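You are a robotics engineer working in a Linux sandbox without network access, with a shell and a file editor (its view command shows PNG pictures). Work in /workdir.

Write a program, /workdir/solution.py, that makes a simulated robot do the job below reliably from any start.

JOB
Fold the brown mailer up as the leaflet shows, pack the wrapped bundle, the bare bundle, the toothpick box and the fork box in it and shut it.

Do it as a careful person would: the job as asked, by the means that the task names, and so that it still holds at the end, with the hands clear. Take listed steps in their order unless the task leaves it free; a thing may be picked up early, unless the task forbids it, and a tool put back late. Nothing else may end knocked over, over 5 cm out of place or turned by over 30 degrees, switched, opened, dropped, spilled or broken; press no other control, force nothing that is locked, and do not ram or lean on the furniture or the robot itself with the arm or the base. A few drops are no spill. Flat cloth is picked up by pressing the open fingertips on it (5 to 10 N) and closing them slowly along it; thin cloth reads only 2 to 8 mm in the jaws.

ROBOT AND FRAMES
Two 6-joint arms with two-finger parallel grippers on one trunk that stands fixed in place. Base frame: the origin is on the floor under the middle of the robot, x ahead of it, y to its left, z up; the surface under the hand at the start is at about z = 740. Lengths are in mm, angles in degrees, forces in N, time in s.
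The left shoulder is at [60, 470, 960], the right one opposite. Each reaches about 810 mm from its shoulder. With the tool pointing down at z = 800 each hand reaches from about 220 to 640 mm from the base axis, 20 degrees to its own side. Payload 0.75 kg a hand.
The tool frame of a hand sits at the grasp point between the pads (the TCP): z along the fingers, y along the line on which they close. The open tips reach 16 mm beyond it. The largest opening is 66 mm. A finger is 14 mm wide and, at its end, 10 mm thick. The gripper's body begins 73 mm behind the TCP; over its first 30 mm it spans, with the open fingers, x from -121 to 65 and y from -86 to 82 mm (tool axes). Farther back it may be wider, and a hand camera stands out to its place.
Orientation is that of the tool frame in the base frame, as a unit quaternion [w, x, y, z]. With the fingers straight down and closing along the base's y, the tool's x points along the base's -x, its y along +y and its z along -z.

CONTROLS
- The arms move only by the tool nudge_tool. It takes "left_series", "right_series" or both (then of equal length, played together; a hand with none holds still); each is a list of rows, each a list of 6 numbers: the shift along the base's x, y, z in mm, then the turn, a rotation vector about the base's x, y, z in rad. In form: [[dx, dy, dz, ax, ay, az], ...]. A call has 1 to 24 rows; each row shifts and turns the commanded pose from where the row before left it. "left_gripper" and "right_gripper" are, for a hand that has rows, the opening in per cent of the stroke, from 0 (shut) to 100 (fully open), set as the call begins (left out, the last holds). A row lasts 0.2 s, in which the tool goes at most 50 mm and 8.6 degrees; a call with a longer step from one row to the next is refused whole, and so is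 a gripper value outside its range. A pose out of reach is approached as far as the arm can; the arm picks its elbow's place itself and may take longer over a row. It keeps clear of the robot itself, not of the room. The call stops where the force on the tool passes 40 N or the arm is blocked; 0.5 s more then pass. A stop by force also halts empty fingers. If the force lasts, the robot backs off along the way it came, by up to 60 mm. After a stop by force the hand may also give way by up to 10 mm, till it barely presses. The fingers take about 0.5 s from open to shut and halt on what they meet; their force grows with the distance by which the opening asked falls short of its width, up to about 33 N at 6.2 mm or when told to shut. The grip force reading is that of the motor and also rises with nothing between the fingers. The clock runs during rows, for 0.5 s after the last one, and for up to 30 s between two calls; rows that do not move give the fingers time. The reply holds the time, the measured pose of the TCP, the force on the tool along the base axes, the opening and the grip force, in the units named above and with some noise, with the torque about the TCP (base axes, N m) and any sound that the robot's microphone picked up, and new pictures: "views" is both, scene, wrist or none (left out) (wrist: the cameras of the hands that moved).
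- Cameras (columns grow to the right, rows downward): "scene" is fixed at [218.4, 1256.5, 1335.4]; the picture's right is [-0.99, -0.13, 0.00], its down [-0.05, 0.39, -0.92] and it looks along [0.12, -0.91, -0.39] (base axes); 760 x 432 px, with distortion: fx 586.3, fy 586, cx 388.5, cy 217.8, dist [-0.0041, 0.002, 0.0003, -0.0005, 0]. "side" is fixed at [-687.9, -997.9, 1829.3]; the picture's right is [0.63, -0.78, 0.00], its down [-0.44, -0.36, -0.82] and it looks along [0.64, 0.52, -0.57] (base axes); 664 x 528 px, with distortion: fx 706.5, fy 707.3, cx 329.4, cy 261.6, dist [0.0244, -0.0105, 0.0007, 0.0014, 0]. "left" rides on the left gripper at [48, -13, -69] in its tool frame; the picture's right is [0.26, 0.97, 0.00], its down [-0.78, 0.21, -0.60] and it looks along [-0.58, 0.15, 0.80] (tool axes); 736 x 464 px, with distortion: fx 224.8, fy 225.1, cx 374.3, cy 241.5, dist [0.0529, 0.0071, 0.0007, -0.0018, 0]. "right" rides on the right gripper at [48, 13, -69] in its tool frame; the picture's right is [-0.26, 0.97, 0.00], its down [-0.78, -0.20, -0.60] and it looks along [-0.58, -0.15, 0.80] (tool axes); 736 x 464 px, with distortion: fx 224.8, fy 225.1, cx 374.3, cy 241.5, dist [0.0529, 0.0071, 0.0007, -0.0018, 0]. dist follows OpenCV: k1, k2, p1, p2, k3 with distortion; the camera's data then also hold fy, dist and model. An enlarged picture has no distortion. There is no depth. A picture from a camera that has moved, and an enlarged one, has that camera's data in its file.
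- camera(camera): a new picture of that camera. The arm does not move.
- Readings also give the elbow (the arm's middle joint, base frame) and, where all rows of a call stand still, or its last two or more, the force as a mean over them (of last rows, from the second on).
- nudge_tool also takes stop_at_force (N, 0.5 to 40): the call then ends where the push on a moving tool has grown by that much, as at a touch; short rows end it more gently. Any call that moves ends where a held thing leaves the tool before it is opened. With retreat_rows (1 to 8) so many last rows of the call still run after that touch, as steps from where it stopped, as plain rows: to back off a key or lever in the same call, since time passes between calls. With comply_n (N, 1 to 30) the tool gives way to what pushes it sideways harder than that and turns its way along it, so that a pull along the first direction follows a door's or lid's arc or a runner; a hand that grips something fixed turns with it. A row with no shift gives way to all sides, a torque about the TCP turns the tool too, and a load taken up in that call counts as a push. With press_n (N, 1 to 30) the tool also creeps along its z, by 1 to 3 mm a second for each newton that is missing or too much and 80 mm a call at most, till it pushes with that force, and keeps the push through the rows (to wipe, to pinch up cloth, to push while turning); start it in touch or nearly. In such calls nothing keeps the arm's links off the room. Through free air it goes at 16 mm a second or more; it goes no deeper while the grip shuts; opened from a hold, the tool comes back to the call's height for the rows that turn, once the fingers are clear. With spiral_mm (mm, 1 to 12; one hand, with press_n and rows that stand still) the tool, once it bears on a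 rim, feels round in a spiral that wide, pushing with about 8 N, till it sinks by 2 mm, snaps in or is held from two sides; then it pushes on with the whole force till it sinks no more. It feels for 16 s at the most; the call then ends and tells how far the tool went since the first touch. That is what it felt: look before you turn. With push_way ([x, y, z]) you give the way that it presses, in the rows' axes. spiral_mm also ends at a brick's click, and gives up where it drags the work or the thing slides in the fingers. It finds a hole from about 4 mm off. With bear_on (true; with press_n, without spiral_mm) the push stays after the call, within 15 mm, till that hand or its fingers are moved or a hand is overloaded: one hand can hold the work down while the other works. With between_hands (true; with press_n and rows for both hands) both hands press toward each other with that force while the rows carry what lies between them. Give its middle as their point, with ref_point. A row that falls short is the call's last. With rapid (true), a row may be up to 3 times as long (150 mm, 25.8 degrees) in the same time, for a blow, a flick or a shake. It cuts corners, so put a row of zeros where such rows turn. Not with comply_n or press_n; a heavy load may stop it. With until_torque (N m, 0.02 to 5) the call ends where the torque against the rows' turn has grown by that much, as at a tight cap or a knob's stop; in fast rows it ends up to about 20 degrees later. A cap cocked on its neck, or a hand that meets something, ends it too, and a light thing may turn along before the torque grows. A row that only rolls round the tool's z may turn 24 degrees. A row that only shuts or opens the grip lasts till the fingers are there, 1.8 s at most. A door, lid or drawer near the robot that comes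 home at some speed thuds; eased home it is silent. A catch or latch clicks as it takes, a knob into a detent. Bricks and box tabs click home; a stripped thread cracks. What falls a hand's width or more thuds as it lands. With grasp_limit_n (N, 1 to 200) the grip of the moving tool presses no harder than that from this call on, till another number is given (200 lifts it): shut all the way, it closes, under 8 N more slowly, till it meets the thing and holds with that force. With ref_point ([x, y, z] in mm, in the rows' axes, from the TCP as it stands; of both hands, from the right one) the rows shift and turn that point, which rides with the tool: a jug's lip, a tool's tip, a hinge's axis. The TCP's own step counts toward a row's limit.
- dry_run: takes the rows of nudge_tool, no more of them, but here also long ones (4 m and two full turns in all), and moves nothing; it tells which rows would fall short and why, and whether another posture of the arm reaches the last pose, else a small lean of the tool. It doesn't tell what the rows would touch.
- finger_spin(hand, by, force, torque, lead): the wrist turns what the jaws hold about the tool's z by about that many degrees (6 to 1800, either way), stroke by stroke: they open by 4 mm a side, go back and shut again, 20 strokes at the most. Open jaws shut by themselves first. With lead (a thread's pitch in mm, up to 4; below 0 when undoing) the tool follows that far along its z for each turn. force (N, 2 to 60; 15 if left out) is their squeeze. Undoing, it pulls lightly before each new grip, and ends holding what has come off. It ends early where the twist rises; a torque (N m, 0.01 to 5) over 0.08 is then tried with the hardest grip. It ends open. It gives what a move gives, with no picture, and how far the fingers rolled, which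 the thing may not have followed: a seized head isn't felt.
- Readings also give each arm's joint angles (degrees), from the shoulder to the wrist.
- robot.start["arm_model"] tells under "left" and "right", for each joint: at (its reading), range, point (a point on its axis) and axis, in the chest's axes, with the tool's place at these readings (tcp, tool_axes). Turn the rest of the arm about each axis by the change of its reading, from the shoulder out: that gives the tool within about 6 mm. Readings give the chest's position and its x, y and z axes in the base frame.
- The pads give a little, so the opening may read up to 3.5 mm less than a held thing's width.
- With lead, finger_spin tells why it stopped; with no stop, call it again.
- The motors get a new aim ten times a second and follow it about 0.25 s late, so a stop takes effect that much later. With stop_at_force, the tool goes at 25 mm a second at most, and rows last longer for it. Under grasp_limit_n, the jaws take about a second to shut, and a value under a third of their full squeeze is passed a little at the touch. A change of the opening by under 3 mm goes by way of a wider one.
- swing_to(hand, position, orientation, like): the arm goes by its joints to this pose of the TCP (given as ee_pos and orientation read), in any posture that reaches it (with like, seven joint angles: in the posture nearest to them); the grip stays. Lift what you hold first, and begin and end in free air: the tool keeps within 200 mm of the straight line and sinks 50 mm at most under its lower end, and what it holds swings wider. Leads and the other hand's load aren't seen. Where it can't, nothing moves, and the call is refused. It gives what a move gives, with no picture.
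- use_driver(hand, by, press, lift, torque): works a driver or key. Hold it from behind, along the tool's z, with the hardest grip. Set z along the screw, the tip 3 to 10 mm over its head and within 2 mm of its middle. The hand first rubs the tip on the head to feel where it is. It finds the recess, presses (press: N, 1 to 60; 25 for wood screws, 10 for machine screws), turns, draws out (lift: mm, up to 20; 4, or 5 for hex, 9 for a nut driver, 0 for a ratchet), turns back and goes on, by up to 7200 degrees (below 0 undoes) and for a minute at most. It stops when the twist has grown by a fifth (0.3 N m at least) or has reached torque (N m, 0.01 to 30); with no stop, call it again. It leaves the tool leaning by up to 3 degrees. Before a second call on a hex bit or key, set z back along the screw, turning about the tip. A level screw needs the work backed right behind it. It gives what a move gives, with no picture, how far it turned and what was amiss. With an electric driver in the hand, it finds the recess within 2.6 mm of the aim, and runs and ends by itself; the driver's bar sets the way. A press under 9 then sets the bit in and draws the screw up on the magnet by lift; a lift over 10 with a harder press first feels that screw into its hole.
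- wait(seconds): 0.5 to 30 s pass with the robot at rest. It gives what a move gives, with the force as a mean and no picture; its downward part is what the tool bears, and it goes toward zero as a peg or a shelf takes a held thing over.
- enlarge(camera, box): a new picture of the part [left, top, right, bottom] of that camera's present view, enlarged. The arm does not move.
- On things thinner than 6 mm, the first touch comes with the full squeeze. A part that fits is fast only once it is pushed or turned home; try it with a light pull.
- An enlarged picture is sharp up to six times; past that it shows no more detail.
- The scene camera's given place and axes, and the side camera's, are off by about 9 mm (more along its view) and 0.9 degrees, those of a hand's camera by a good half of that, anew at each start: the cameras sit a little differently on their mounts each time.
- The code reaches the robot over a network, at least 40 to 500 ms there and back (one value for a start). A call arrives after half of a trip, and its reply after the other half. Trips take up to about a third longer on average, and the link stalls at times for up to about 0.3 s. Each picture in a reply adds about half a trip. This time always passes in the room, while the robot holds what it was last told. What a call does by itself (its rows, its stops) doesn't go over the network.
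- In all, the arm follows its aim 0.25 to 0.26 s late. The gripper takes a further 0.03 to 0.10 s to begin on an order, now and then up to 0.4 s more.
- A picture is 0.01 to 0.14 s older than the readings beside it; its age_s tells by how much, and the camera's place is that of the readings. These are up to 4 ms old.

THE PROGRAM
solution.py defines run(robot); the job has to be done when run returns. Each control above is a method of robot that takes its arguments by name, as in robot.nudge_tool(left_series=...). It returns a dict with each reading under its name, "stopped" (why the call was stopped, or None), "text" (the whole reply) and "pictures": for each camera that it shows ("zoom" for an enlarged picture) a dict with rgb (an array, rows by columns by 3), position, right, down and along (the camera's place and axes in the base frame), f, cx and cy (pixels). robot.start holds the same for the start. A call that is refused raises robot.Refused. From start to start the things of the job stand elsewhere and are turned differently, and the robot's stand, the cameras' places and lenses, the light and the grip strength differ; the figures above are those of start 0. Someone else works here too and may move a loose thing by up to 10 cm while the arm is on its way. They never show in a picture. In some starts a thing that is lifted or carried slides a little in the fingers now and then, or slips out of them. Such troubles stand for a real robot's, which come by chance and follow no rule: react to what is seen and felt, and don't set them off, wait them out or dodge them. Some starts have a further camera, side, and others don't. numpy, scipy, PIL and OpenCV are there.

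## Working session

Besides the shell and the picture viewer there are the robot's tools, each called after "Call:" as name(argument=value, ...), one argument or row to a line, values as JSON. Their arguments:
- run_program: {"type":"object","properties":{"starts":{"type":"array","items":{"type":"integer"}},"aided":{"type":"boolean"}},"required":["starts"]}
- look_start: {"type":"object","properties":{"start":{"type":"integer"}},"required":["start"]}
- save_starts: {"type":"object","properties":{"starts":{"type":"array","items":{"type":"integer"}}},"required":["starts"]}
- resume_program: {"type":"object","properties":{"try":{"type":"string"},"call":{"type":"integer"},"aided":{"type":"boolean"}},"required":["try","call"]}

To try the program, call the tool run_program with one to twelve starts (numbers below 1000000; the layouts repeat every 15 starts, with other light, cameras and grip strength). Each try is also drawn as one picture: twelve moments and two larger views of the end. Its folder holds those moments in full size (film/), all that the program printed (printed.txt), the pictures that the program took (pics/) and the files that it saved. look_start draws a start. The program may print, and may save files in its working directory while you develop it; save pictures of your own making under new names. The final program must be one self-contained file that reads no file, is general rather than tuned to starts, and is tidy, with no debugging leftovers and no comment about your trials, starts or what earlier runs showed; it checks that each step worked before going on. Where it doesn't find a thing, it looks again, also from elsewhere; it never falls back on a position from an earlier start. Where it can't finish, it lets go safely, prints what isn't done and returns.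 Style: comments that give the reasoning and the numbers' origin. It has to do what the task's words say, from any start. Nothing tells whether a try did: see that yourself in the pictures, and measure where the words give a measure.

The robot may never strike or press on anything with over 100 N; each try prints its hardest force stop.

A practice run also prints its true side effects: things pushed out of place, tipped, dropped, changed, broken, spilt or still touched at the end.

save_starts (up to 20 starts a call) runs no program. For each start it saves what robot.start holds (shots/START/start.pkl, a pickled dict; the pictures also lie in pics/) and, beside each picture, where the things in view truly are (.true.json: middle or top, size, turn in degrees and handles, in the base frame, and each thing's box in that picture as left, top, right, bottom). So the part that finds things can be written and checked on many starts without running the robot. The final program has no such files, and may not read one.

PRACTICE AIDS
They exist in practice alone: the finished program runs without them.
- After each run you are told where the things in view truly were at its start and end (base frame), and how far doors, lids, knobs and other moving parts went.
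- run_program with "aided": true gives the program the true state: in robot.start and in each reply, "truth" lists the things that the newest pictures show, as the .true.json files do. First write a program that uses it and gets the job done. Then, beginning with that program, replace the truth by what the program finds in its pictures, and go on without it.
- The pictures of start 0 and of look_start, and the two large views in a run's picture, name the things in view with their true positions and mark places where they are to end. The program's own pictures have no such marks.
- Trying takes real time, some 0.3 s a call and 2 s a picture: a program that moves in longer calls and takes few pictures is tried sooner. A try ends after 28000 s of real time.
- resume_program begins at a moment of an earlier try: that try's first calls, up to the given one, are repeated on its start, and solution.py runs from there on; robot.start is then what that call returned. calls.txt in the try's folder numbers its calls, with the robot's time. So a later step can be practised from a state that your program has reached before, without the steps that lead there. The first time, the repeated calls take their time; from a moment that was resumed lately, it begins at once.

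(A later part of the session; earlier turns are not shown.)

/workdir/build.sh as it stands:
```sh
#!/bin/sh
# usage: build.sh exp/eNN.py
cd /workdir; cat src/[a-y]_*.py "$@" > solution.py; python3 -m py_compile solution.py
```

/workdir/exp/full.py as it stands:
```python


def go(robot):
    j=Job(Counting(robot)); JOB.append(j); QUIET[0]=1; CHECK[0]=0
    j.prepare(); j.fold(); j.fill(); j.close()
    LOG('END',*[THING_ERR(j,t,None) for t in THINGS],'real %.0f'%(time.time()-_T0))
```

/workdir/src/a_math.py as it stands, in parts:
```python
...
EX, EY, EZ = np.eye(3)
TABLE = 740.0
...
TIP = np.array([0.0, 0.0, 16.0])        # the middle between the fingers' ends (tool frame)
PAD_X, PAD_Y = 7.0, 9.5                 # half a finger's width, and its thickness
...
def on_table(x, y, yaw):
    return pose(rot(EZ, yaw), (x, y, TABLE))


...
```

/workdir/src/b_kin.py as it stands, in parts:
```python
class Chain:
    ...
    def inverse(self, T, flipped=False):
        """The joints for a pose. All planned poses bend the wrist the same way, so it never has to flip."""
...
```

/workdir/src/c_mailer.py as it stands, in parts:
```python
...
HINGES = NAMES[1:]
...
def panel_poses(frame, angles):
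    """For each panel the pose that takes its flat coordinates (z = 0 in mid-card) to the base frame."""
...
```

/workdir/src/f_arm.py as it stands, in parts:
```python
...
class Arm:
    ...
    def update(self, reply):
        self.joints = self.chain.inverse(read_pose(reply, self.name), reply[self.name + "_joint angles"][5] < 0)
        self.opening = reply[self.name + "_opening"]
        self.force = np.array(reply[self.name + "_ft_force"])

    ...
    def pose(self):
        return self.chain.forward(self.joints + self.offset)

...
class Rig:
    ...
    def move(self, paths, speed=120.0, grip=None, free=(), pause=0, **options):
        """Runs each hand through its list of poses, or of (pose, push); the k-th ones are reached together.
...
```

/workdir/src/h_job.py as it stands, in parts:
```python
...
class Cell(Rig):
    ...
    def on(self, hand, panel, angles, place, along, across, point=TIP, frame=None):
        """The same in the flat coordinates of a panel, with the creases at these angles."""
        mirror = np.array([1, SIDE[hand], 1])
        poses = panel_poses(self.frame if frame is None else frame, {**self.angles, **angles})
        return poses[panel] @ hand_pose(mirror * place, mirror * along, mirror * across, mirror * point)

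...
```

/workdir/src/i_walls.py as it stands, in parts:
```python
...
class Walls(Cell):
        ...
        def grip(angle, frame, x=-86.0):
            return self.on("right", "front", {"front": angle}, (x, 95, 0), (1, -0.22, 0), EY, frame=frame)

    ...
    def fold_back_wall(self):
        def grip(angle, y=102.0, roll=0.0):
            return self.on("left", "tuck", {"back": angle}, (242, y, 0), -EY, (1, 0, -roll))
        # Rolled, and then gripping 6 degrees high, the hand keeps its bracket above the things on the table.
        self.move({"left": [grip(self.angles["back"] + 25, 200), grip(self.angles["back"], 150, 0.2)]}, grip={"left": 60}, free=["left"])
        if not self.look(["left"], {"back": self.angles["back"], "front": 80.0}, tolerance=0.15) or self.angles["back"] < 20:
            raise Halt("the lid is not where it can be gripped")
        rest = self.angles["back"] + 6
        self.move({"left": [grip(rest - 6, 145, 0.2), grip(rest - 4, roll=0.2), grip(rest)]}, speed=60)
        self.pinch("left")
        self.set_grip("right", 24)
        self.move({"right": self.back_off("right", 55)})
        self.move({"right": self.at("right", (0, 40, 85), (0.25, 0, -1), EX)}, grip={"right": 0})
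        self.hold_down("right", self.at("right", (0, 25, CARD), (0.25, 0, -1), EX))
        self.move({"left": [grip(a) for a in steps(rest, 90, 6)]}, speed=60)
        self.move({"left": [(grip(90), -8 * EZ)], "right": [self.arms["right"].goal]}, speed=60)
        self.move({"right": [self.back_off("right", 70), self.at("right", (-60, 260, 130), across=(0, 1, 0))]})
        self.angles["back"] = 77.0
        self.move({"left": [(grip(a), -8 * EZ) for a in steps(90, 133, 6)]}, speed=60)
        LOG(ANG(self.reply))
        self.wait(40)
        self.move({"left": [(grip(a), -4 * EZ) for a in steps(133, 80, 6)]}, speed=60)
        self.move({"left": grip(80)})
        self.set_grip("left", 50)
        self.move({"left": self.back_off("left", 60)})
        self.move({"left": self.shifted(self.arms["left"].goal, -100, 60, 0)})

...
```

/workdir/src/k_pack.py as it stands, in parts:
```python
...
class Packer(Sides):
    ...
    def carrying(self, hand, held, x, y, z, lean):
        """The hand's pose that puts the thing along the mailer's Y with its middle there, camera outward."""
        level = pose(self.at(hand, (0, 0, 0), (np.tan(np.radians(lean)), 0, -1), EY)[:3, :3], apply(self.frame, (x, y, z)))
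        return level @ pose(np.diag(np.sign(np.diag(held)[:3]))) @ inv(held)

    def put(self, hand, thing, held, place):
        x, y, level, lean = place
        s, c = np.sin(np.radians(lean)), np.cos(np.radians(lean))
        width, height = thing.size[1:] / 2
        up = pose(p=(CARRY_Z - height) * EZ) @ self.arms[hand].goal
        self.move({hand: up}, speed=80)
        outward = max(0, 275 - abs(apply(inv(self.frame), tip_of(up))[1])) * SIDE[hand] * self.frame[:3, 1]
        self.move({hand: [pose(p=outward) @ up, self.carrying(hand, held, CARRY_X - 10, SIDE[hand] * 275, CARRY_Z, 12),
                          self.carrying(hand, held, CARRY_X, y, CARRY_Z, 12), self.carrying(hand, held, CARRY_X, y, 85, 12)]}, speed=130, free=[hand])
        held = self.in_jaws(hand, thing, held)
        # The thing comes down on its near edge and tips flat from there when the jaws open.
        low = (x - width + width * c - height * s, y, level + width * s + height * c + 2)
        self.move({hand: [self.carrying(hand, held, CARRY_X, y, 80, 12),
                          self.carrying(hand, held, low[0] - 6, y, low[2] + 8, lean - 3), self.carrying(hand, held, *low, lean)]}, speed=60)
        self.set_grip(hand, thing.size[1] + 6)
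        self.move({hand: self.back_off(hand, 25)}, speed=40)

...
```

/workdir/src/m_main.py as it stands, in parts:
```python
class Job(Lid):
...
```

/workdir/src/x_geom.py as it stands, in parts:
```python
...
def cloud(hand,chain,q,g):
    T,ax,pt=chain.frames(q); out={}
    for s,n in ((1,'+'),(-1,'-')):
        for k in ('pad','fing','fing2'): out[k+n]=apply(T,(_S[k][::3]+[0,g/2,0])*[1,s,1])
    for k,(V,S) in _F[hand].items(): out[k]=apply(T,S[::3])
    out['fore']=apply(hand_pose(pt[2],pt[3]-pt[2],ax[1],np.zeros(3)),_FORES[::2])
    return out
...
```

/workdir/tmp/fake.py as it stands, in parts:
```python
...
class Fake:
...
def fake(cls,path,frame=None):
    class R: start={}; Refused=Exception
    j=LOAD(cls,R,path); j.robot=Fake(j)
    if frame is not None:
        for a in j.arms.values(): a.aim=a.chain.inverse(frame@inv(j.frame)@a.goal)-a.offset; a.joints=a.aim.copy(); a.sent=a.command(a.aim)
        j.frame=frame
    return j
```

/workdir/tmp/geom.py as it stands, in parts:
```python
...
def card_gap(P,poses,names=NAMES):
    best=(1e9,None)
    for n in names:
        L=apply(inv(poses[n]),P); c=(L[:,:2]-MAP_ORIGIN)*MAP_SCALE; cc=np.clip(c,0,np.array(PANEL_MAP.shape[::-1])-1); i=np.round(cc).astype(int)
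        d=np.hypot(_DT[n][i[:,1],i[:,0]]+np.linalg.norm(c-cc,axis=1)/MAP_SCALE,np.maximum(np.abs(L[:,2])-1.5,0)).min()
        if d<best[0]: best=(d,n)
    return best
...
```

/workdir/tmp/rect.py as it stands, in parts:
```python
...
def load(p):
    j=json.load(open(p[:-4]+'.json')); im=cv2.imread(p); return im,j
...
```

```bash
cd /workdir; cat > tmp/t_clear.py <<'E'
exec(open('/workdir/tmp/fake.py').read())
st=pickle.load(open('/workdir/shots/5/start.pkl','rb'))
class R: start=st
j=Job(R); j.robot=Fake(j); j.frame=on_table(361,35,4)
def C(h,T,g): return cloud(h,j.arms[h].chain,j.arms[h].chain.inverse(T),g)
for ang,roll,X in ((32,0,242),(32,0.2,242),(36,0.2,242),(36,0.1,242),(36,0,242),(38,0,242),(36,0.1,248)):
    T=j.on("left","tuck",{"back":ang},(X,102,0),-EY,(1,0,-roll)); c=C('left',T,60)
    print(ang,roll,X,{k:round(P[:,2].min()-TABLE) for k,P in c.items() if P[:,2].min()-TABLE<50})
j.frame=on_table(372,37,4)
A={k:90.0 for k in HINGES}; A.update({'front':83.5,'back':83.5,'lid':0,'tuck':0,'left wing':0,'right wing':0}); P=panel_poses(j.frame,A)
for hz in (6,13):
  for lean in (22,25,27,30):
    held=pose(p=(0,0,hz)); x,y,level=33,0,3; s,c=np.sin(np.radians(lean)),np.cos(np.radians(lean)); w,h=13,10
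    T=j.carrying('left',held,x-w+w*c-h*s,y,level+w*s+h*c+2,lean); c=C('left',T,32)
    print(hz,lean,{k:(round(card_gap(Q,P)[0]),card_gap(Q,P)[1]) for k,Q in c.items() if card_gap(Q,P)[0]<14},'rail-lid',round(card_gap(c['rail'],P,['lid','back','tuck'])[0]))
E
python3 tmp/t_clear.py
```

```text
32 0 242 {'fing-': 46, 'fing2-': 40, 'rail': 20, 'd405': 20}
32 0.2 242 {'fing-': 44, 'fing2-': 40, 'rail': 16, 'd405': 38}
36 0.2 242 {'rail': 28, 'd405': 42}
36 0.1 242 {'rail': 30, 'd405': 33}
36 0 242 {'rail': 32, 'd405': 25}
38 0 242 {'rail': 39, 'd405': 27}
36 0.1 248 {'rail': 33, 'd405': 36}
6 22 {'pad+': (0, 'back'), 'fing+': (6, 'back'), 'pad-': (0, 'floor'), 'rail': (0, 'lid')} rail-lid 0
6 25 {'pad+': (1, 'back'), 'fing+': (9, 'lid'), 'pad-': (0, 'floor'), 'rail': (0, 'lid')} rail-lid 0
6 27 {'pad+': (2, 'back'), 'fing+': (11, 'lid'), 'pad-': (0, 'floor'), 'rail': (4, 'lid')} rail-lid 4
6 30 {'pad+': (3, 'back'), 'fing+': (14, 'lid'), 'pad-': (0, 'floor'), 'rail': (2, 'front')} rail-lid 11
13 22 {'pad+': (4, 'back'), 'fing+': (9, 'lid'), 'pad-': (4, 'floor'), 'rail': (0, 'lid')} rail-lid 0
13 25 {'pad+': (5, 'back'), 'fing+': (12, 'lid'), 'pad-': (3, 'floor'), 'rail': (3, 'lid')} rail-lid 3
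13 27 {'pad+': (6, 'back'), 'pad-': (3, 'floor'), 'rail': (8, 'lid')} rail-lid 8
13 30 {'pad+': (7, 'back'), 'pad-': (2, 'floor'), 'rail': (9, 'front')} rail-lid 15
```

```bash
cd /workdir; python3 - <<'E'
def sub(path, old, new, count=1):
    s=open(path).read(); assert s.count(old)>=1, (path, old[:60]); open(path,'w').write(s.replace(old,new,count))
sub('src/i_walls.py','''        # Rolled, and then gripping 6 degrees high, the hand keeps its bracket above the things on the table.
        self.move({"left": [grip(self.angles["back"] + 25, 200), grip(self.angles["back"], 150, 0.2)]},''','''        # A little high and rolled, the hand keeps its rail and bracket 10 mm above the things on the table.
        self.move({"left": [grip(self.angles["back"] + 25, 200), grip(self.angles["back"] + 4, 150, 0.12)]},''')
sub('src/i_walls.py','''[grip(rest - 6, 145, 0.2), grip(rest - 4, roll=0.2), grip(rest)]''','''[grip(rest - 2, 145, 0.12), grip(rest - 2, roll=0.12), grip(rest)]''')
sub('src/k_pack.py','''        low = (x - width + width * c - height * s, y, level + width * s + height * c + 2)
''','''        depth = max(width * s + height * c + 2, (width + PAD_Y + 3) * s + (TIP[2] - held[2, 3]) * c + 1)
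        low = (x - width + width * c - height * s, y, level + depth)
''')
E
python3 tmp/dry.py 6 2>&1 | grep -v STEP | cut -c1-200; ./build.sh exp/full.py
```

```text
  NEAR fold_long_walls:fold_front_wall:109 #26 L pad/back 0@2/18
  NEAR fold_long_walls:fold_front_wall:112 #28 R cube/right front ear 3@9/10
  NEAR fold_long_walls:fold_front_wall:113 #29 R cube/right front ear 4@0/15
  NEAR <lambda>:fold_ears:36 #67 L rail/table 24@4/5
  NEAR <lambda>:fold_ears:36 #87 R rail/table 25@4/5
  NEAR shut_side:lean_on:91 #172 L rail/lid 4@4/12
  NEAR <lambda>:slide:142 #239 L d405/left wing 0@0/10
  NEAR shut:set_backstop:69 #286 R d405/table 22@8/9
  NEAR close_lid:lean_on:91 #306 L cube/tuck 2@9/10
  NEAR close_lid:lean_on:91 #307 L cube/tuck 0@2/6
  NEAR close_lid:lean_on:91 #308 L rail/tuck 0@5/7; L cube/tuck 0@0/7
  NEAR close_lid:lean_on:91 #309 L rail/tuck 0@0/7; L cube/tuck 0@0/7
  NEAR until:shut:149 #316 R d405/table 22@0/13
calls 319 time 1242.3999999999994
```

Call:
run_program(
  starts=[301,308,305,304,306,309,310,311,312,313,314,307],
  aided=true,
)

```text
start 301: the program ran to its end; ended at 1554 s after 504 calls; force stops 0; side effects: none; picture: runs/080_start301/film.png
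truly, at the start (base frame, mm): brown mailer middle [376.0, 35.0, 741.0], turned -90.0 degrees; wrapped bundle middle [386.0, 353.0, 750.0], turned -100.0 degrees; brown mailer inside top [380.0, 35.0, 743.0], turned -90.0 degrees; bare bundle middle [456.0, -250.0, 750.0], turned -67.0 degrees; toothpick box middle [459.0, 463.0, 750.0], turned -8.0 degrees; fork box middle [357.0, -410.0, 750.0], turned -32.0 degrees; brown mailer right outer wall middle [375.0, -131.0, 741.0], turned to 0.0 degrees (shut 90.0, open 0.0); brown mailer right front ear middle [292.0, -123.0, 741.0], turned to -0.0 degrees (shut 90.0, open 0.0); brown mailer left outer wall middle [376.0, 201.0, 741.0], turned to 0.0 degrees (shut 90.0, open 0.0); brown mailer left wall top middle [377.0, 233.0, 741.0], turned to 0.0 degrees (shut 90.0, open 0.0); brown mailer right wall top middle [374.0, -163.0, 741.0], turned to 0.0 degrees (shut 90.0, open 0.0); brown mailer left inner wall middle [377.0, 264.0, 741.0], turned to 0.0 degrees (shut 90.0, open 0.0); brown mailer left front ear middle [294.0, 194.0, 741.0], turned to -0.0 degrees (shut 90.0, open 0.0); brown mailer right inner wall middle [374.0, -194.0, 741.0], turned to 0.0 degrees (shut 90.0, open 0.0); brown mailer left back ear middle [459.0, 193.0, 741.0], turned to 0.0 degrees (shut 90.0, open 0.0); brown mailer right back ear middle [457.0, -124.0, 741.0], turned to 0.0 degrees (shut 90.0, open 0.0)
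truly, at the end (base frame, mm): brown mailer middle [371.0, 38.0, 741.0], turned -88.0 degrees; wrapped bundle middle [407.0, 37.0, 753.0], turned -178.0 degrees; brown mailer inside top [375.0, 38.0, 743.0], turned -88.0 degrees; bare bundle middle [371.0, 34.0, 753.0], turned 1.0 degrees; toothpick box middle [387.0, 97.0, 773.0], turned -89.0 degrees; fork box middle [392.0, -4.0, 773.0], turned 92.0 degrees; brown mailer right wall top middle [375.0, -96.0, 799.0], turned to 79.2 degrees (shut 90.0, open 0.0); brown mailer left wall top middle [367.0, 172.0, 799.0], turned to 87.6 degrees (shut 90.0, open 0.0); brown mailer left front ear middle [333.0, 171.0, 771.0], turned to 89.4 degrees (shut 90.0, open 0.0); brown mailer right front ear middle [340.0, -97.0, 771.0], turned to 89.5 degrees (shut 90.0, open 0.0); brown mailer left lid wing middle [369.0, 165.0, 775.0], turned to 88.9 degrees (shut 90.0, open 0.0); brown mailer right lid wing middle [376.0, -88.0, 775.0], turned to 88.9 degrees (shut 90.0, open 0.0); brown mailer left outer wall middle [367.0, 176.0, 770.0], turned to 89.5 degrees (shut 90.0, open 0.0); brown mailer left inner wall middle [367.0, 169.0, 771.0], turned to 91.7 degrees (shut 90.0, open 0.0); brown mailer right inner wall middle [374.0, -92.0, 772.0], turned to 100.0 degrees (shut 90.0, open 0.0); brown mailer right outer wall middle [375.0, -99.0, 770.0], turned to 89.6 degrees (shut 90.0, open 0.0)
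truly, parts that move: brown mailer right outer wall turns from 90 (shut) to 0 (open) degrees: 0 at the start, 0 to 90.7 on the way, 89.6 at the end; brown mailer right front ear turns from 90 (shut) to 0 (open) degrees: -0 at the start, -0 to 135.4 on the way, 89.5 at the end; brown mailer left outer wall turns from 90 (shut) to 0 (open) degrees: 0 at the start, 0 to 90.4 on the way, 89.5 at the end; brown mailer left wall top turns from 90 (shut) to 0 (open) degrees: 0 at the start, -0.1 to 92.2 on the way, 87.6 at the end; brown mailer right wall top turns from 90 (shut) to 0 (open) degrees: 0 at the start, 0 to 80.9 on the way, 79.2 at the end; brown mailer left inner wall turns from 90 (shut) to 0 (open) degrees: 0 at the start, 0 to 108.6 on the way, 91.7 at the end; brown mailer left front ear turns from 90 (shut) to 0 (open) degrees: -0 at the start, -0 to 133.9 on the way, 89.4 at the end; brown mailer right inner wall turns from 90 (shut) to 0 (open) degrees: 0 at the start, 0 to 111.2 on the way, 100 at the end

start 308: the program ran to its end; ended at 899 s after 280 calls; force stops 0; side effects: sample wrapped is still touched; picture: runs/080_start308/film.png
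truly, at the start (base frame, mm): brown mailer middle [362.0, 15.0, 741.0], turned -82.0 degrees; wrapped bundle middle [416.0, 317.0, 750.0], turned -105.0 degrees; brown mailer inside top [366.0, 15.0, 743.0], turned -82.0 degrees; bare bundle middle [493.0, -303.0, 750.0], turned -83.0 degrees; toothpick box middle [379.0, 445.0, 750.0], turned 5.0 degrees; fork box middle [455.0, -371.0, 750.0], turned -2.0 degrees; brown mailer left wall top middle [335.0, 211.0, 741.0], turned to 0.0 degrees (shut 90.0, open 0.0); brown mailer left inner wall middle [331.0, 242.0, 741.0], turned to 0.0 degrees (shut 90.0, open 0.0); brown mailer left outer wall middle [339.0, 179.0, 741.0], turned to 0.0 degrees (shut 90.0, open 0.0); brown mailer left back ear middle [422.0, 183.0, 741.0], turned to 0.0 degrees (shut 90.0, open 0.0); brown mailer left front ear middle [259.0, 161.0, 741.0], turned to -0.0 degrees (shut 90.0, open 0.0); brown mailer left lid wing middle [508.0, 183.0, 741.0], turned to 0.0 degrees (shut 90.0, open 0.0); brown mailer right front ear middle [301.0, -153.0, 741.0], turned to -0.0 degrees (shut 90.0, open 0.0); brown mailer right outer wall middle [384.0, -150.0, 741.0], turned to 0.0 degrees (shut 90.0, open 0.0); brown mailer front wall middle [279.0, 4.0, 741.0], turned to -0.0 degrees (shut 90.0, open 0.0); brown mailer right wall top middle [388.0, -181.0, 741.0], turned to 0.0 degrees (shut 90.0, open 0.0)
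truly, at the end (base frame, mm): brown mailer middle [345.0, -225.0, 741.0], turned -70.0 degrees; wrapped bundle middle [396.0, 19.0, 852.0], turned -177.0 degrees; brown mailer inside top [349.0, -223.0, 743.0], turned -70.0 degrees; bare bundle middle [498.0, -329.0, 750.0], turned -67.0 degrees; toothpick box middle [379.0, 445.0, 750.0], turned 5.0 degrees; fork box middle [462.0, -387.0, 750.0], turned 14.0 degrees; brown mailer right wall top middle [391.0, -351.0, 799.0], turned to 84.7 degrees (shut 90.0, open 0.0); brown mailer left lid wing middle [357.0, -64.0, 853.0], turned to -0.2 degrees (shut 90.0, open 0.0); brown mailer right lid wing middle [458.0, -340.0, 853.0], turned to 0.1 degrees (shut 90.0, open 0.0); brown mailer right front ear middle [359.0, -362.0, 771.0], turned to 89.4 degrees (shut 90.0, open 0.0); brown mailer right outer wall middle [392.0, -354.0, 770.0], turned to 89.5 degrees (shut 90.0, open 0.0); brown mailer right inner wall middle [390.0, -347.0, 771.0], turned to 94.6 degrees (shut 90.0, open 0.0); brown mailer right back ear middle [423.0, -339.0, 771.0], turned to 89.4 degrees (shut 90.0, open 0.0); brown mailer left back ear middle [331.0, -87.0, 771.0], turned to 89.4 degrees (shut 90.0, open 0.0); brown mailer left wall top middle [299.0, -98.0, 799.0], turned to 88.6 degrees (shut 90.0, open 0.0); brown mailer left outer wall middle [298.0, -95.0, 770.0], turned to 89.5 degrees (shut 90.0, open 0.0)
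truly, parts that move: brown mailer left wall top turns from 90 (shut) to 0 (open) degrees: 0 at the start, 0 to 92.1 on the way, 88.6 at the end; brown mailer left inner wall turns from 90 (shut) to 0 (open) degrees: 0 at the start, 0 to 108.9 on the way, 90.7 at the end; brown mailer left outer wall turns from 90 (shut) to 0 (open) degrees: 0 at the start, 0 to 89.8 on the way, 89.5 at the end; brown mailer left back ear turns from 90 (shut) to 0 (open) degrees: 0 at the start, -0.1 to 137.3 on the way, 89.4 at the end; brown mailer left front ear turns from 90 (shut) to 0 (open) degrees: -0 at the start, -0 to 132.1 on the way, 89.4 at the end; brown mailer left lid wing turns from 90 (shut) to 0 (open) degrees: 0 at the start, -0.2 to 1.4 on the way, -0.2 at the end; brown mailer right front ear turns from 90 (shut) to 0 (open) degrees: -0 at the start, -0 to 137.6 on the way, 89.4 at the end; brown mailer right outer wall turns from 90 (shut) to 0 (open) degrees: 0 at the start, 0 to 92.4 on the way, 89.5 at the end

start 305: the program ran to its end; ended at 912 s after 270 calls; force stops 1, the hardest at 44 N; side effects: none; picture: runs/080_start305/film.png
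truly, at the start (base frame, mm): brown mailer middle [380.0, 41.0, 741.0], turned -90.0 degrees; wrapped bundle middle [555.0, 271.0, 750.0], turned -117.0 degrees; brown mailer inside top [384.0, 41.0, 743.0], turned -90.0 degrees; bare bundle middle [467.0, -269.0, 750.0], turned -78.0 degrees; toothpick box middle [413.0, 426.0, 750.0], turned 31.0 degrees; fork box middle [370.0, -360.0, 750.0], turned -12.0 degrees; brown mailer right wall top middle [382.0, -157.0, 741.0], turned to 0.0 degrees (shut 90.0, open 0.0); brown mailer right inner wall middle [382.0, -188.0, 741.0], turned to 0.0 degrees (shut 90.0, open 0.0); brown mailer right outer wall middle [382.0, -125.0, 741.0], turned to 0.0 degrees (shut 90.0, open 0.0); brown mailer right back ear middle [464.0, -117.0, 741.0], turned to 0.0 degrees (shut 90.0, open 0.0); brown mailer right front ear middle [299.0, -118.0, 741.0], turned to -0.0 degrees (shut 90.0, open 0.0); brown mailer right lid wing middle [549.0, -105.0, 741.0], turned to 0.0 degrees (shut 90.0, open 0.0); brown mailer left front ear middle [296.0, 198.0, 741.0], turned to -0.0 degrees (shut 90.0, open 0.0); brown mailer left outer wall middle [379.0, 207.0, 741.0], turned to 0.0 degrees (shut 90.0, open 0.0); brown mailer front wall middle [297.0, 40.0, 741.0], turned to -0.0 degrees (shut 90.0, open 0.0); brown mailer left wall top middle [379.0, 239.0, 741.0], turned to 0.0 degrees (shut 90.0, open 0.0)
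truly, at the end (base frame, mm): brown mailer middle [306.0, -148.0, 741.0], turned -54.0 degrees; wrapped bundle middle [416.0, 21.0, 753.0], turned 73.0 degrees; bare bundle middle [467.0, -269.0, 750.0], turned -78.0 degrees; toothpick box middle [413.0, 426.0, 750.0], turned 31.0 degrees; fork box middle [370.0, -360.0, 750.0], turned -12.0 degrees; brown mailer tuck flap middle [366.0, -104.0, 931.0], turned to 1.0 degrees (shut 90.0, open 0.0); brown mailer lid middle [360.0, -109.0, 852.0], turned to 0.2 degrees (shut 90.0, open 0.0); brown mailer left lid wing middle [274.0, 10.0, 853.0], turned to 0.5 degrees (shut 90.0, open 0.0); brown mailer left wall top middle [227.0, -39.0, 799.0], turned to 89.7 degrees (shut 90.0, open 0.0); brown mailer left front ear middle [200.0, -59.0, 771.0], turned to 89.4 degrees (shut 90.0, open 0.0); brown mailer left outer wall middle [225.0, -36.0, 770.0], turned to 89.4 degrees (shut 90.0, open 0.0); brown mailer left inner wall middle [230.0, -42.0, 771.0], turned to 89.5 degrees (shut 90.0, open 0.0); brown mailer left back ear middle [255.0, -19.0, 771.0], turned to 89.4 degrees (shut 90.0, open 0.0); brown mailer back wall middle [353.0, -113.0, 770.0], turned to 84.2 degrees (shut 90.0, open 0.0); brown mailer front wall middle [259.0, -182.0, 770.0], turned to 84.2 degrees (shut 90.0, open 0.0); brown mailer right lid wing middle [446.0, -227.0, 853.0], turned to 0.1 degrees (shut 90.0, open 0.0)
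truly, parts that move: brown mailer right wall top turns from 90 (shut) to 0 (open) degrees: 0 at the start, -0.1 to 82 on the way, 81.8 at the end; brown mailer right inner wall turns from 90 (shut) to 0 (open) degrees: 0 at the start, 0 to 110.6 on the way, 97.4 at the end; brown mailer right outer wall turns from 90 (shut) to 0 (open) degrees: 0 at the start, 0 to 90.2 on the way, 89.5 at the end; brown mailer right back ear turns from 90 (shut) to 0 (open) degrees: 0 at the start, -0.1 to 138.8 on the way, 89.4 at the end; brown mailer right front ear turns from 90 (shut) to 0 (open) degrees: -0 at the start, -0 to 131.6 on the way, 89.4 at the end; brown mailer right lid wing turns from 90 (shut) to 0 (open) degrees: 0 at the start, 0 to 0.1 on the way, 0.1 at the end; brown mailer left front ear turns from 90 (shut) to 0 (open) degrees: -0 at the start, -0 to 127.2 on the way, 89.4 at the end; brown mailer left outer wall turns from 90 (shut) to 0 (open) degrees: 0 at the start, 0 to 89.7 on the way, 89.4 at the end

start 304: the program ran to its end; ended at 800 s after 269 calls; force stops 0; side effects: none; picture: runs/080_start304/film.png
truly, at the start (base frame, mm): brown mailer middle [379.0, 57.0, 741.0], turned -99.0 degrees; wrapped bundle middle [453.0, 364.0, 750.0], turned -85.0 degrees; brown mailer inside top [383.0, 56.0, 743.0], turned -99.0 degrees; bare bundle middle [526.0, -305.0, 750.0], turned -96.0 degrees; toothpick box middle [355.0, 470.0, 750.0], turned -35.0 degrees; fork box middle [414.0, -402.0, 750.0], turned -6.0 degrees; brown mailer left wall top middle [411.0, 252.0, 741.0], turned to 0.0 degrees (shut 90.0, open 0.0); brown mailer left outer wall middle [406.0, 221.0, 741.0], turned to 0.0 degrees (shut 90.0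, open 0.0); brown mailer left inner wall middle [416.0, 283.0, 741.0], turned to 0.0 degrees (shut 90.0, open 0.0); brown mailer left front ear middle [323.0, 226.0, 741.0], turned to -0.0 degrees (shut 90.0, open 0.0); brown mailer left back ear middle [486.0, 199.0, 741.0], turned to 0.0 degrees (shut 90.0, open 0.0); brown mailer right wall top middle [347.0, -138.0, 741.0], turned to 0.0 degrees (shut 90.0, open 0.0); brown mailer right outer wall middle [352.0, -107.0, 741.0], turned to 0.0 degrees (shut 90.0, open 0.0); brown mailer right inner wall middle [342.0, -169.0, 741.0], turned to 0.0 degrees (shut 90.0, open 0.0); brown mailer right front ear middle [272.0, -86.0, 741.0], turned to -0.0 degrees (shut 90.0, open 0.0); brown mailer right back ear middle [435.0, -113.0, 741.0], turned to 0.0 degrees (shut 90.0, open 0.0)
truly, at the end (base frame, mm): brown mailer middle [403.0, -191.0, 807.0], turned -60.0 degrees; wrapped bundle middle [411.0, 37.0, 750.0], turned -174.0 degrees; brown mailer inside top [404.0, -189.0, 803.0], turned -60.0 degrees; bare bundle middle [531.0, -327.0, 750.0], turned -83.0 degrees; toothpick box middle [355.0, 470.0, 750.0], turned -35.0 degrees; fork box middle [414.0, -402.0, 750.0], turned -6.0 degrees; brown mailer front wall middle [424.0, -185.0, 868.0], turned to 84.7 degrees (shut 90.0, open 0.0); brown mailer right front ear middle [492.0, -297.0, 833.0], turned to 89.4 degrees (shut 90.0, open 0.0); brown mailer left front ear middle [360.0, -65.0, 855.0], turned to 89.4 degrees (shut 90.0, open 0.0); brown mailer right inner wall middle [493.0, -289.0, 800.0], turned to 93.6 degrees (shut 90.0, open 0.0); brown mailer left inner wall middle [364.0, -64.0, 821.0], turned to 90.0 degrees (shut 90.0, open 0.0);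 brown mailer right outer wall middle [495.0, -296.0, 799.0], turned to 89.5 degrees (shut 90.0, open 0.0); brown mailer left outer wall middle [360.0, -58.0, 822.0], turned to 89.5 degrees (shut 90.0, open 0.0); brown mailer back wall middle [431.0, -169.0, 753.0], turned to 84.5 degrees (shut 90.0, open 0.0); brown mailer right wall top middle [519.0, -279.0, 803.0], turned to 85.6 degrees (shut 90.0, open 0.0); brown mailer left wall top middle [386.0, -47.0, 825.0], turned to 89.3 degrees (shut 90.0, open 0.0)
truly, parts that move: brown mailer left wall top turns from 90 (shut) to 0 (open) degrees: 0 at the start, -0.1 to 93.1 on the way, 89.3 at the end; brown mailer left outer wall turns from 90 (shut) to 0 (open) degrees: 0 at the start, 0 to 89.8 on the way, 89.5 at the end; brown mailer left inner wall turns from 90 (shut) to 0 (open) degrees: 0 at the start, 0 to 108.3 on the way, 90 at the end; brown mailer left front ear turns from 90 (shut) to 0 (open) degrees: -0 at the start, -0 to 134.7 on the way, 89.4 at the end; brown mailer left back ear turns from 90 (shut) to 0 (open) degrees: 0 at the start, 0 to 134.1 on the way, 89.4 at the end; brown mailer right wall top turns from 90 (shut) to 0 (open) degrees: 0 at the start, 0 to 85.9 on the way, 85.6 at the end; brown mailer right outer wall turns from 90 (shut) to 0 (open) degrees: 0 at the start, 0 to 89.9 on the way, 89.5 at the end; brown mailer right inner wall turns from 90 (shut) to 0 (open) degrees: 0 at the start, 0 to 110.2 on the way, 93.6 at the end

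start 306: the program ran to its end; ended at 1423 s after 486 calls; force stops 4, the hardest at 40 N; side effects: none; picture: runs/080_start306/film.png
truly, at the start (base frame, mm): brown mailer middle [370.0, -15.0, 741.0], turned -79.0 degrees; wrapped bundle middle [433.0, 307.0, 750.0], turned -77.0 degrees; brown mailer inside top [374.0, -14.0, 743.0], turned -79.0 degrees; bare bundle middle [471.0, -327.0, 750.0], turned -90.0 degrees; toothpick box middle [322.0, 421.0, 750.0], turned 29.0 degrees; fork box middle [468.0, -399.0, 750.0], turned -18.0 degrees; brown mailer left outer wall middle [337.0, 148.0, 741.0], turned to 0.0 degrees (shut 90.0, open 0.0); brown mailer left wall top middle [331.0, 179.0, 741.0], turned to 0.0 degrees (shut 90.0, open 0.0); brown mailer left inner wall middle [325.0, 209.0, 741.0], turned to 0.0 degrees (shut 90.0, open 0.0); brown mailer left front ear middle [258.0, 124.0, 741.0], turned to -0.0 degrees (shut 90.0, open 0.0); brown mailer left back ear middle [420.0, 156.0, 741.0], turned to 0.0 degrees (shut 90.0, open 0.0); brown mailer front wall middle [288.0, -32.0, 741.0], turned to -0.0 degrees (shut 90.0, open 0.0); brown mailer right front ear middle [321.0, -187.0, 741.0], turned to -0.0 degrees (shut 90.0, open 0.0); brown mailer left lid wing middle [505.0, 162.0, 741.0], turned to 0.0 degrees (shut 90.0, open 0.0); brown mailer right outer wall middle [403.0, -178.0, 741.0], turned to 0.0 degrees (shut 90.0, open 0.0); brown mailer back wall middle [453.0, 2.0, 741.0], turned to -0.0 degrees (shut 90.0, open 0.0)
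truly, at the end (base frame, mm): brown mailer middle [345.0, 76.0, 741.0], turned -106.0 degrees; wrapped bundle middle [380.0, 72.0, 753.0], turned 165.0 degrees; brown mailer inside top [349.0, 75.0, 743.0], turned -106.0 degrees; bare bundle middle [337.0, 82.0, 753.0], turned -14.0 degrees; toothpick box middle [368.0, 136.0, 773.0], turned -104.0 degrees; fork box middle [346.0, 39.0, 773.0], turned 79.0 degrees; brown mailer right lid wing middle [331.0, -53.0, 847.0], turned to 85.0 degrees (shut 90.0, open 0.0); brown mailer left lid wing middle [401.0, 195.0, 847.0], turned to 79.6 degrees (shut 90.0, open 0.0); brown mailer right wall top middle [309.0, -53.0, 799.0], turned to 81.5 degrees (shut 90.0, open 0.0); brown mailer left wall top middle [381.0, 205.0, 798.0], turned to 93.7 degrees (shut 90.0, open 0.0); brown mailer left front ear middle [349.0, 214.0, 771.0], turned to 89.4 degrees (shut 90.0, open 0.0); brown mailer right front ear middle [277.0, -44.0, 771.0], turned to 89.5 degrees (shut 90.0, open 0.0); brown mailer left outer wall middle [382.0, 209.0, 770.0], turned to 89.5 degrees (shut 90.0, open 0.0); brown mailer right inner wall middle [310.0, -49.0, 772.0], turned to 97.7 degrees (shut 90.0, open 0.0); brown mailer right outer wall middle [308.0, -56.0, 770.0], turned to 89.6 degrees (shut 90.0, open 0.0); brown mailer left inner wall middle [380.0, 202.0, 770.0], turned to 85.6 degrees (shut 90.0, open 0.0)
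truly, parts that move: brown mailer left outer wall turns from 90 (shut) to 0 (open) degrees: 0 at the start, 0 to 90.4 on the way, 89.5 at the end; brown mailer left wall top turns from 90 (shut) to 0 (open) degrees: 0 at the start, 0 to 95.5 on the way, 93.7 at the end; brown mailer left inner wall turns from 90 (shut) to 0 (open) degrees: 0 at the start, 0 to 107.6 on the way, 85.6 at the end; brown mailer left front ear turns from 90 (shut) to 0 (open) degrees: -0 at the start, -0 to 135 on the way, 89.4 at the end; brown mailer left back ear turns from 90 (shut) to 0 (open) degrees: 0 at the start, -0.2 to 138.5 on the way, 89.5 at the end; brown mailer front wall turns from 90 (shut) to 0 (open) degrees: -0 at the start, -0 to 130.4 on the way, 84.3 at the end; brown mailer right front ear turns from 90 (shut) to 0 (open) degrees: -0 at the start, -0 to 130.6 on the way, 89.5 at the end; brown mailer left lid wing turns from 90 (shut) to 0 (open) degrees: 0 at the start, 0 to 135.7 on the way, 79.6 at the end

start 309: the program ran to its end; ended at 24 s after 19 calls; force stops 0; side effects: none; picture: runs/080_start309/film.png
truly, at the start (base frame, mm): brown mailer middle [370.0, 33.0, 741.0], turned -100.0 degrees; wrapped bundle middle [472.0, 348.0, 750.0], turned -86.0 degrees; brown mailer inside top [374.0, 32.0, 743.0], turned -100.0 degrees; bare bundle middle [412.0, -275.0, 750.0], turned -78.0 degrees; toothpick box middle [310.0, 455.0, 750.0], turned -4.0 degrees; fork box middle [390.0, -369.0, 750.0], turned -3.0 degrees; brown mailer left inner wall middle [410.0, 258.0, 741.0], turned to 0.0 degrees (shut 90.0, open 0.0); brown mailer left wall top middle [405.0, 228.0, 741.0], turned to 0.0 degrees (shut 90.0, open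 0.0); brown mailer left outer wall middle [399.0, 196.0, 741.0], turned to 0.0 degrees (shut 90.0, open 0.0); brown mailer left back ear middle [479.0, 174.0, 741.0], turned to 0.0 degrees (shut 90.0, open 0.0); brown mailer left front ear middle [317.0, 203.0, 741.0], turned to -0.0 degrees (shut 90.0, open 0.0); brown mailer left lid wing middle [561.0, 148.0, 741.0], turned to 0.0 degrees (shut 90.0, open 0.0); brown mailer right front ear middle [261.0, -109.0, 741.0], turned to -0.0 degrees (shut 90.0, open 0.0); brown mailer back wall middle [453.0, 18.0, 741.0], turned to -0.0 degrees (shut 90.0, open 0.0); brown mailer right outer wall middle [341.0, -131.0, 741.0], turned to 0.0 degrees (shut 90.0, open 0.0); brown mailer front wall middle [288.0, 47.0, 741.0], turned to -0.0 degrees (shut 90.0, open 0.0)
truly, at the end (base frame, mm): brown mailer middle [370.0, 33.0, 741.0], turned -100.0 degrees; wrapped bundle middle [472.0, 348.0, 750.0], turned -86.0 degrees; brown mailer inside top [374.0, 32.0, 743.0], turned -100.0 degrees; bare bundle middle [412.0, -275.0, 750.0], turned -78.0 degrees; toothpick box middle [310.0, 455.0, 750.0], turned -4.0 degrees; fork box middle [390.0, -369.0, 750.0], turned -3.0 degrees; brown mailer left front ear middle [317.0, 203.0, 741.0], turned to -0.0 degrees (shut 90.0, open 0.0); brown mailer right front ear middle [261.0, -109.0, 741.0], turned to -0.0 degrees (shut 90.0, open 0.0); brown mailer right outer wall middle [341.0, -131.0, 741.0], turned to 0.0 degrees (shut 90.0, open 0.0); brown mailer right wall top middle [336.0, -162.0, 741.0], turned to 0.0 degrees (shut 90.0, open 0.0); brown mailer left outer wall middle [399.0, 196.0, 741.0], turned to 0.0 degrees (shut 90.0, open 0.0); brown mailer right inner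 wall middle [330.0, -193.0, 741.0], turned to 0.0 degrees (shut 90.0, open 0.0); brown mailer left wall top middle [405.0, 228.0, 741.0], turned to 0.0 degrees (shut 90.0, open 0.0); brown mailer left inner wall middle [410.0, 258.0, 741.0], turned to 0.0 degrees (shut 90.0, open 0.0); brown mailer front wall middle [288.0, 47.0, 741.0], turned to -0.0 degrees (shut 90.0, open 0.0); brown mailer right back ear middle [424.0, -138.0, 741.0], turned to 0.0 degrees (shut 90.0, open 0.0)
truly, parts that move: brown mailer left inner wall turns from 90 (shut) to 0 (open) degrees: 0 at the start, 0 to 0 on the way, 0 at the end; brown mailer left wall top turns from 90 (shut) to 0 (open) degrees: 0 at the start, 0 to 0 on the way, 0 at the end; brown mailer left outer wall turns from 90 (shut) to 0 (open) degrees: 0 at the start, 0 to 0 on the way, 0 at the end; brown mailer left back ear turns from 90 (shut) to 0 (open) degrees: 0 at the start, 0 to 0 on the way, 0 at the end; brown mailer left front ear turns from 90 (shut) to 0 (open) degrees: -0 at the start, -0 to -0 on the way, -0 at the end; brown mailer left lid wing turns from 90 (shut) to 0 (open) degrees: 0 at the start, 0 to 0 on the way, 0 at the end; brown mailer right front ear turns from 90 (shut) to 0 (open) degrees: -0 at the start, -0 to -0 on the way, -0 at the end; brown mailer back wall turns from 90 (shut) to 0 (open) degrees: -0 at the start, -0 to -0 on the way, -0 at the end

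start 310: the program ran to its end; ended at 824 s after 271 calls; force stops 0; side effects: none; picture: runs/080_start310/film.png
truly, at the start (base frame, mm): brown mailer middle [389.0, 60.0, 741.0], turned -103.0 degrees; wrapped bundle middle [438.0, 356.0, 750.0], turned -86.0 degrees; brown mailer inside top [393.0, 60.0, 743.0], turned -103.0 degrees; bare bundle middle [535.0, -312.0, 750.0], turned -96.0 degrees; toothpick box middle [331.0, 457.0, 750.0], turned -25.0 degrees; fork box middle [341.0, -411.0, 750.0], turned 4.0 degrees; brown mailer left front ear middle [345.0, 234.0, 741.0], turned to -0.0 degrees (shut 90.0, open 0.0); brown mailer right wall top middle [343.0, -132.0, 741.0], turned to 0.0 degrees (shut 90.0, open 0.0); brown mailer right inner wall middle [335.0, -162.0, 741.0], turned to 0.0 degrees (shut 90.0, open 0.0); brown mailer right outer wall middle [350.0, -101.0, 741.0], turned to 0.0 degrees (shut 90.0, open 0.0); brown mailer left outer wall middle [428.0, 222.0, 741.0], turned to 0.0 degrees (shut 90.0, open 0.0); brown mailer left wall top middle [435.0, 253.0, 741.0], turned to 0.0 degrees (shut 90.0, open 0.0); brown mailer right front ear middle [271.0, -74.0, 741.0], turned to -0.0 degrees (shut 90.0, open 0.0); brown mailer left inner wall middle [442.0, 283.0, 741.0], turned to 0.0 degrees (shut 90.0, open 0.0); brown mailer right back ear middle [432.0, -113.0, 741.0], turned to 0.0 degrees (shut 90.0, open 0.0); brown mailer front wall middle [307.0, 80.0, 741.0], turned to -0.0 degrees (shut 90.0, open 0.0)
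truly, at the end (base frame, mm): brown mailer middle [385.0, -177.0, 806.0], turned -67.0 degrees; wrapped bundle middle [403.0, 81.0, 750.0], turned -172.0 degrees; brown mailer inside top [387.0, -176.0, 802.0], turned -67.0 degrees; bare bundle middle [538.0, -327.0, 750.0], turned -88.0 degrees; toothpick box middle [331.0, 457.0, 750.0], turned -25.0 degrees; fork box middle [341.0, -411.0, 750.0], turned 4.0 degrees; brown mailer front wall middle [406.0, -173.0, 867.0], turned to 84.5 degrees (shut 90.0, open 0.0); brown mailer right front ear middle [462.0, -293.0, 833.0], turned to 89.4 degrees (shut 90.0, open 0.0); brown mailer left front ear middle [356.0, -47.0, 852.0], turned to 89.4 degrees (shut 90.0, open 0.0); brown mailer right inner wall middle [464.0, -285.0, 800.0], turned to 97.7 degrees (shut 90.0, open 0.0); brown mailer right outer wall middle [466.0, -292.0, 800.0], turned to 89.5 degrees (shut 90.0, open 0.0); brown mailer right wall top middle [491.0, -278.0, 803.0], turned to 81.5 degrees (shut 90.0, open 0.0); brown mailer left inner wall middle [360.0, -47.0, 819.0], turned to 89.3 degrees (shut 90.0, open 0.0); brown mailer back wall middle [416.0, -160.0, 752.0], turned to 84.5 degrees (shut 90.0, open 0.0); brown mailer left outer wall middle [357.0, -40.0, 819.0], turned to 89.5 degrees (shut 90.0, open 0.0); brown mailer left wall top middle [384.0, -32.0, 822.0], turned to 90.0 degrees (shut 90.0, open 0.0)
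truly, parts that move: brown mailer left front ear turns from 90 (shut) to 0 (open) degrees: -0 at the start, -0 to 130 on the way, 89.4 at the end; brown mailer right wall top turns from 90 (shut) to 0 (open) degrees: 0 at the start, 0 to 81.8 on the way, 81.5 at the end; brown mailer right inner wall turns from 90 (shut) to 0 (open) degrees: 0 at the start, 0 to 112.7 on the way, 97.7 at the end; brown mailer right outer wall turns from 90 (shut) to 0 (open) degrees: 0 at the start, 0 to 89.9 on the way, 89.5 at the end; brown mailer left outer wall turns from 90 (shut) to 0 (open) degrees: 0 at the start, 0 to 89.7 on the way, 89.5 at the end; brown mailer left wall top turns from 90 (shut) to 0 (open) degrees: 0 at the start, -0.1 to 92.8 on the way, 90 at the end; brown mailer right front ear turns from 90 (shut) to 0 (open) degrees: -0 at the start, -0.1 to 133.4 on the way, 89.4 at the end; brown mailer left inner wall turns from 90 (shut) to 0 (open) degrees: 0 at the start, 0 to 107.4 on the way, 89.3 at the end

start 311: the program ran to its end; ended at 818 s after 269 calls; force stops 0; side effects: none; picture: runs/080_start311/film.png
truly, at the start (base frame, mm): brown mailer middle [375.0, 36.0, 741.0], turned -88.0 degrees; wrapped bundle middle [442.0, 320.0, 750.0], turned -114.0 degrees; brown mailer inside top [379.0, 37.0, 743.0], turned -88.0 degrees; bare bundle middle [519.0, -213.0, 750.0], turned -70.0 degrees; toothpick box middle [456.0, 453.0, 750.0], turned -21.0 degrees; fork box middle [508.0, -319.0, 750.0], turned -12.0 degrees; brown mailer left wall top middle [368.0, 234.0, 741.0], turned to 0.0 degrees (shut 90.0, open 0.0); brown mailer left outer wall middle [369.0, 202.0, 741.0], turned to 0.0 degrees (shut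 90.0, open 0.0); brown mailer left inner wall middle [367.0, 265.0, 741.0], turned to 0.0 degrees (shut 90.0, open 0.0); brown mailer left front ear middle [287.0, 192.0, 741.0], turned to -0.0 degrees (shut 90.0, open 0.0); brown mailer left back ear middle [452.0, 198.0, 741.0], turned to 0.0 degrees (shut 90.0, open 0.0); brown mailer left lid wing middle [537.0, 189.0, 741.0], turned to 0.0 degrees (shut 90.0, open 0.0); brown mailer front wall middle [291.0, 33.0, 741.0], turned to -0.0 degrees (shut 90.0, open 0.0); brown mailer right front ear middle [298.0, -125.0, 741.0], turned to -0.0 degrees (shut 90.0, open 0.0); brown mailer back wall middle [459.0, 40.0, 741.0], turned to -0.0 degrees (shut 90.0, open 0.0); brown mailer right outer wall middle [381.0, -129.0, 741.0], turned to 0.0 degrees (shut 90.0, open 0.0)
truly, at the end (base frame, mm): brown mailer middle [338.0, -231.0, 741.0], turned -67.0 degrees; wrapped bundle middle [411.0, 24.0, 750.0], turned -174.0 degrees; brown mailer inside top [342.0, -229.0, 743.0], turned -67.0 degrees; bare bundle middle [535.0, -265.0, 750.0], turned -41.0 degrees; toothpick box middle [456.0, 453.0, 750.0], turned -21.0 degrees; fork box middle [538.0, -351.0, 750.0], turned 10.0 degrees; brown mailer tuck flap middle [407.0, -202.0, 930.0], turned to 0.2 degrees (shut 90.0, open 0.0); brown mailer lid middle [400.0, -205.0, 852.0], turned to -0.1 degrees (shut 90.0, open 0.0); brown mailer right lid wing middle [456.0, -341.0, 853.0], turned to 0.1 degrees (shut 90.0, open 0.0); brown mailer back wall middle [392.0, -209.0, 770.0], turned to 84.3 degrees (shut 90.0, open 0.0); brown mailer right wall top middle [390.0, -355.0, 799.0], turned to 81.0 degrees (shut 90.0, open 0.0); brown mailer left lid wing middle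 [344.0, -69.0, 853.0], turned to -1.4 degrees (shut 90.0, open 0.0); brown mailer front wall middle [284.0, -253.0, 770.0], turned to 84.3 degrees (shut 90.0, open 0.0); brown mailer right inner wall middle [388.0, -351.0, 772.0], turned to 98.2 degrees (shut 90.0, open 0.0); brown mailer right back ear middle [421.0, -342.0, 771.0], turned to 89.4 degrees (shut 90.0, open 0.0); brown mailer left wall top middle [287.0, -107.0, 799.0], turned to 88.0 degrees (shut 90.0, open 0.0)
truly, parts that move: brown mailer left wall top turns from 90 (shut) to 0 (open) degrees: 0 at the start, -0.1 to 92 on the way, 88 at the end; brown mailer left outer wall turns from 90 (shut) to 0 (open) degrees: 0 at the start, 0 to 89.8 on the way, 89.5 at the end; brown mailer left inner wall turns from 90 (shut) to 0 (open) degrees: 0 at the start, 0 to 106.5 on the way, 91.3 at the end; brown mailer left front ear turns from 90 (shut) to 0 (open) degrees: -0 at the start, -0 to 132.1 on the way, 89.4 at the end; brown mailer left back ear turns from 90 (shut) to 0 (open) degrees: 0 at the start, 0 to 136.3 on the way, 89.4 at the end; brown mailer left lid wing turns from 90 (shut) to 0 (open) degrees: 0 at the start, -1.6 to 1.4 on the way, -1.4 at the end; brown mailer front wall turns from 90 (shut) to 0 (open) degrees: -0 at the start, -0 to 130.5 on the way, 84.3 at the end; brown mailer right front ear turns from 90 (shut) to 0 (open) degrees: -0 at the start, -0 to 132.4 on the way, 89.4 at the end

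start 312: the program ran to its end; ended at 830 s after 280 calls; force stops 0; side effects: sample wrapped is still touched; picture: runs/080_start312/film.png
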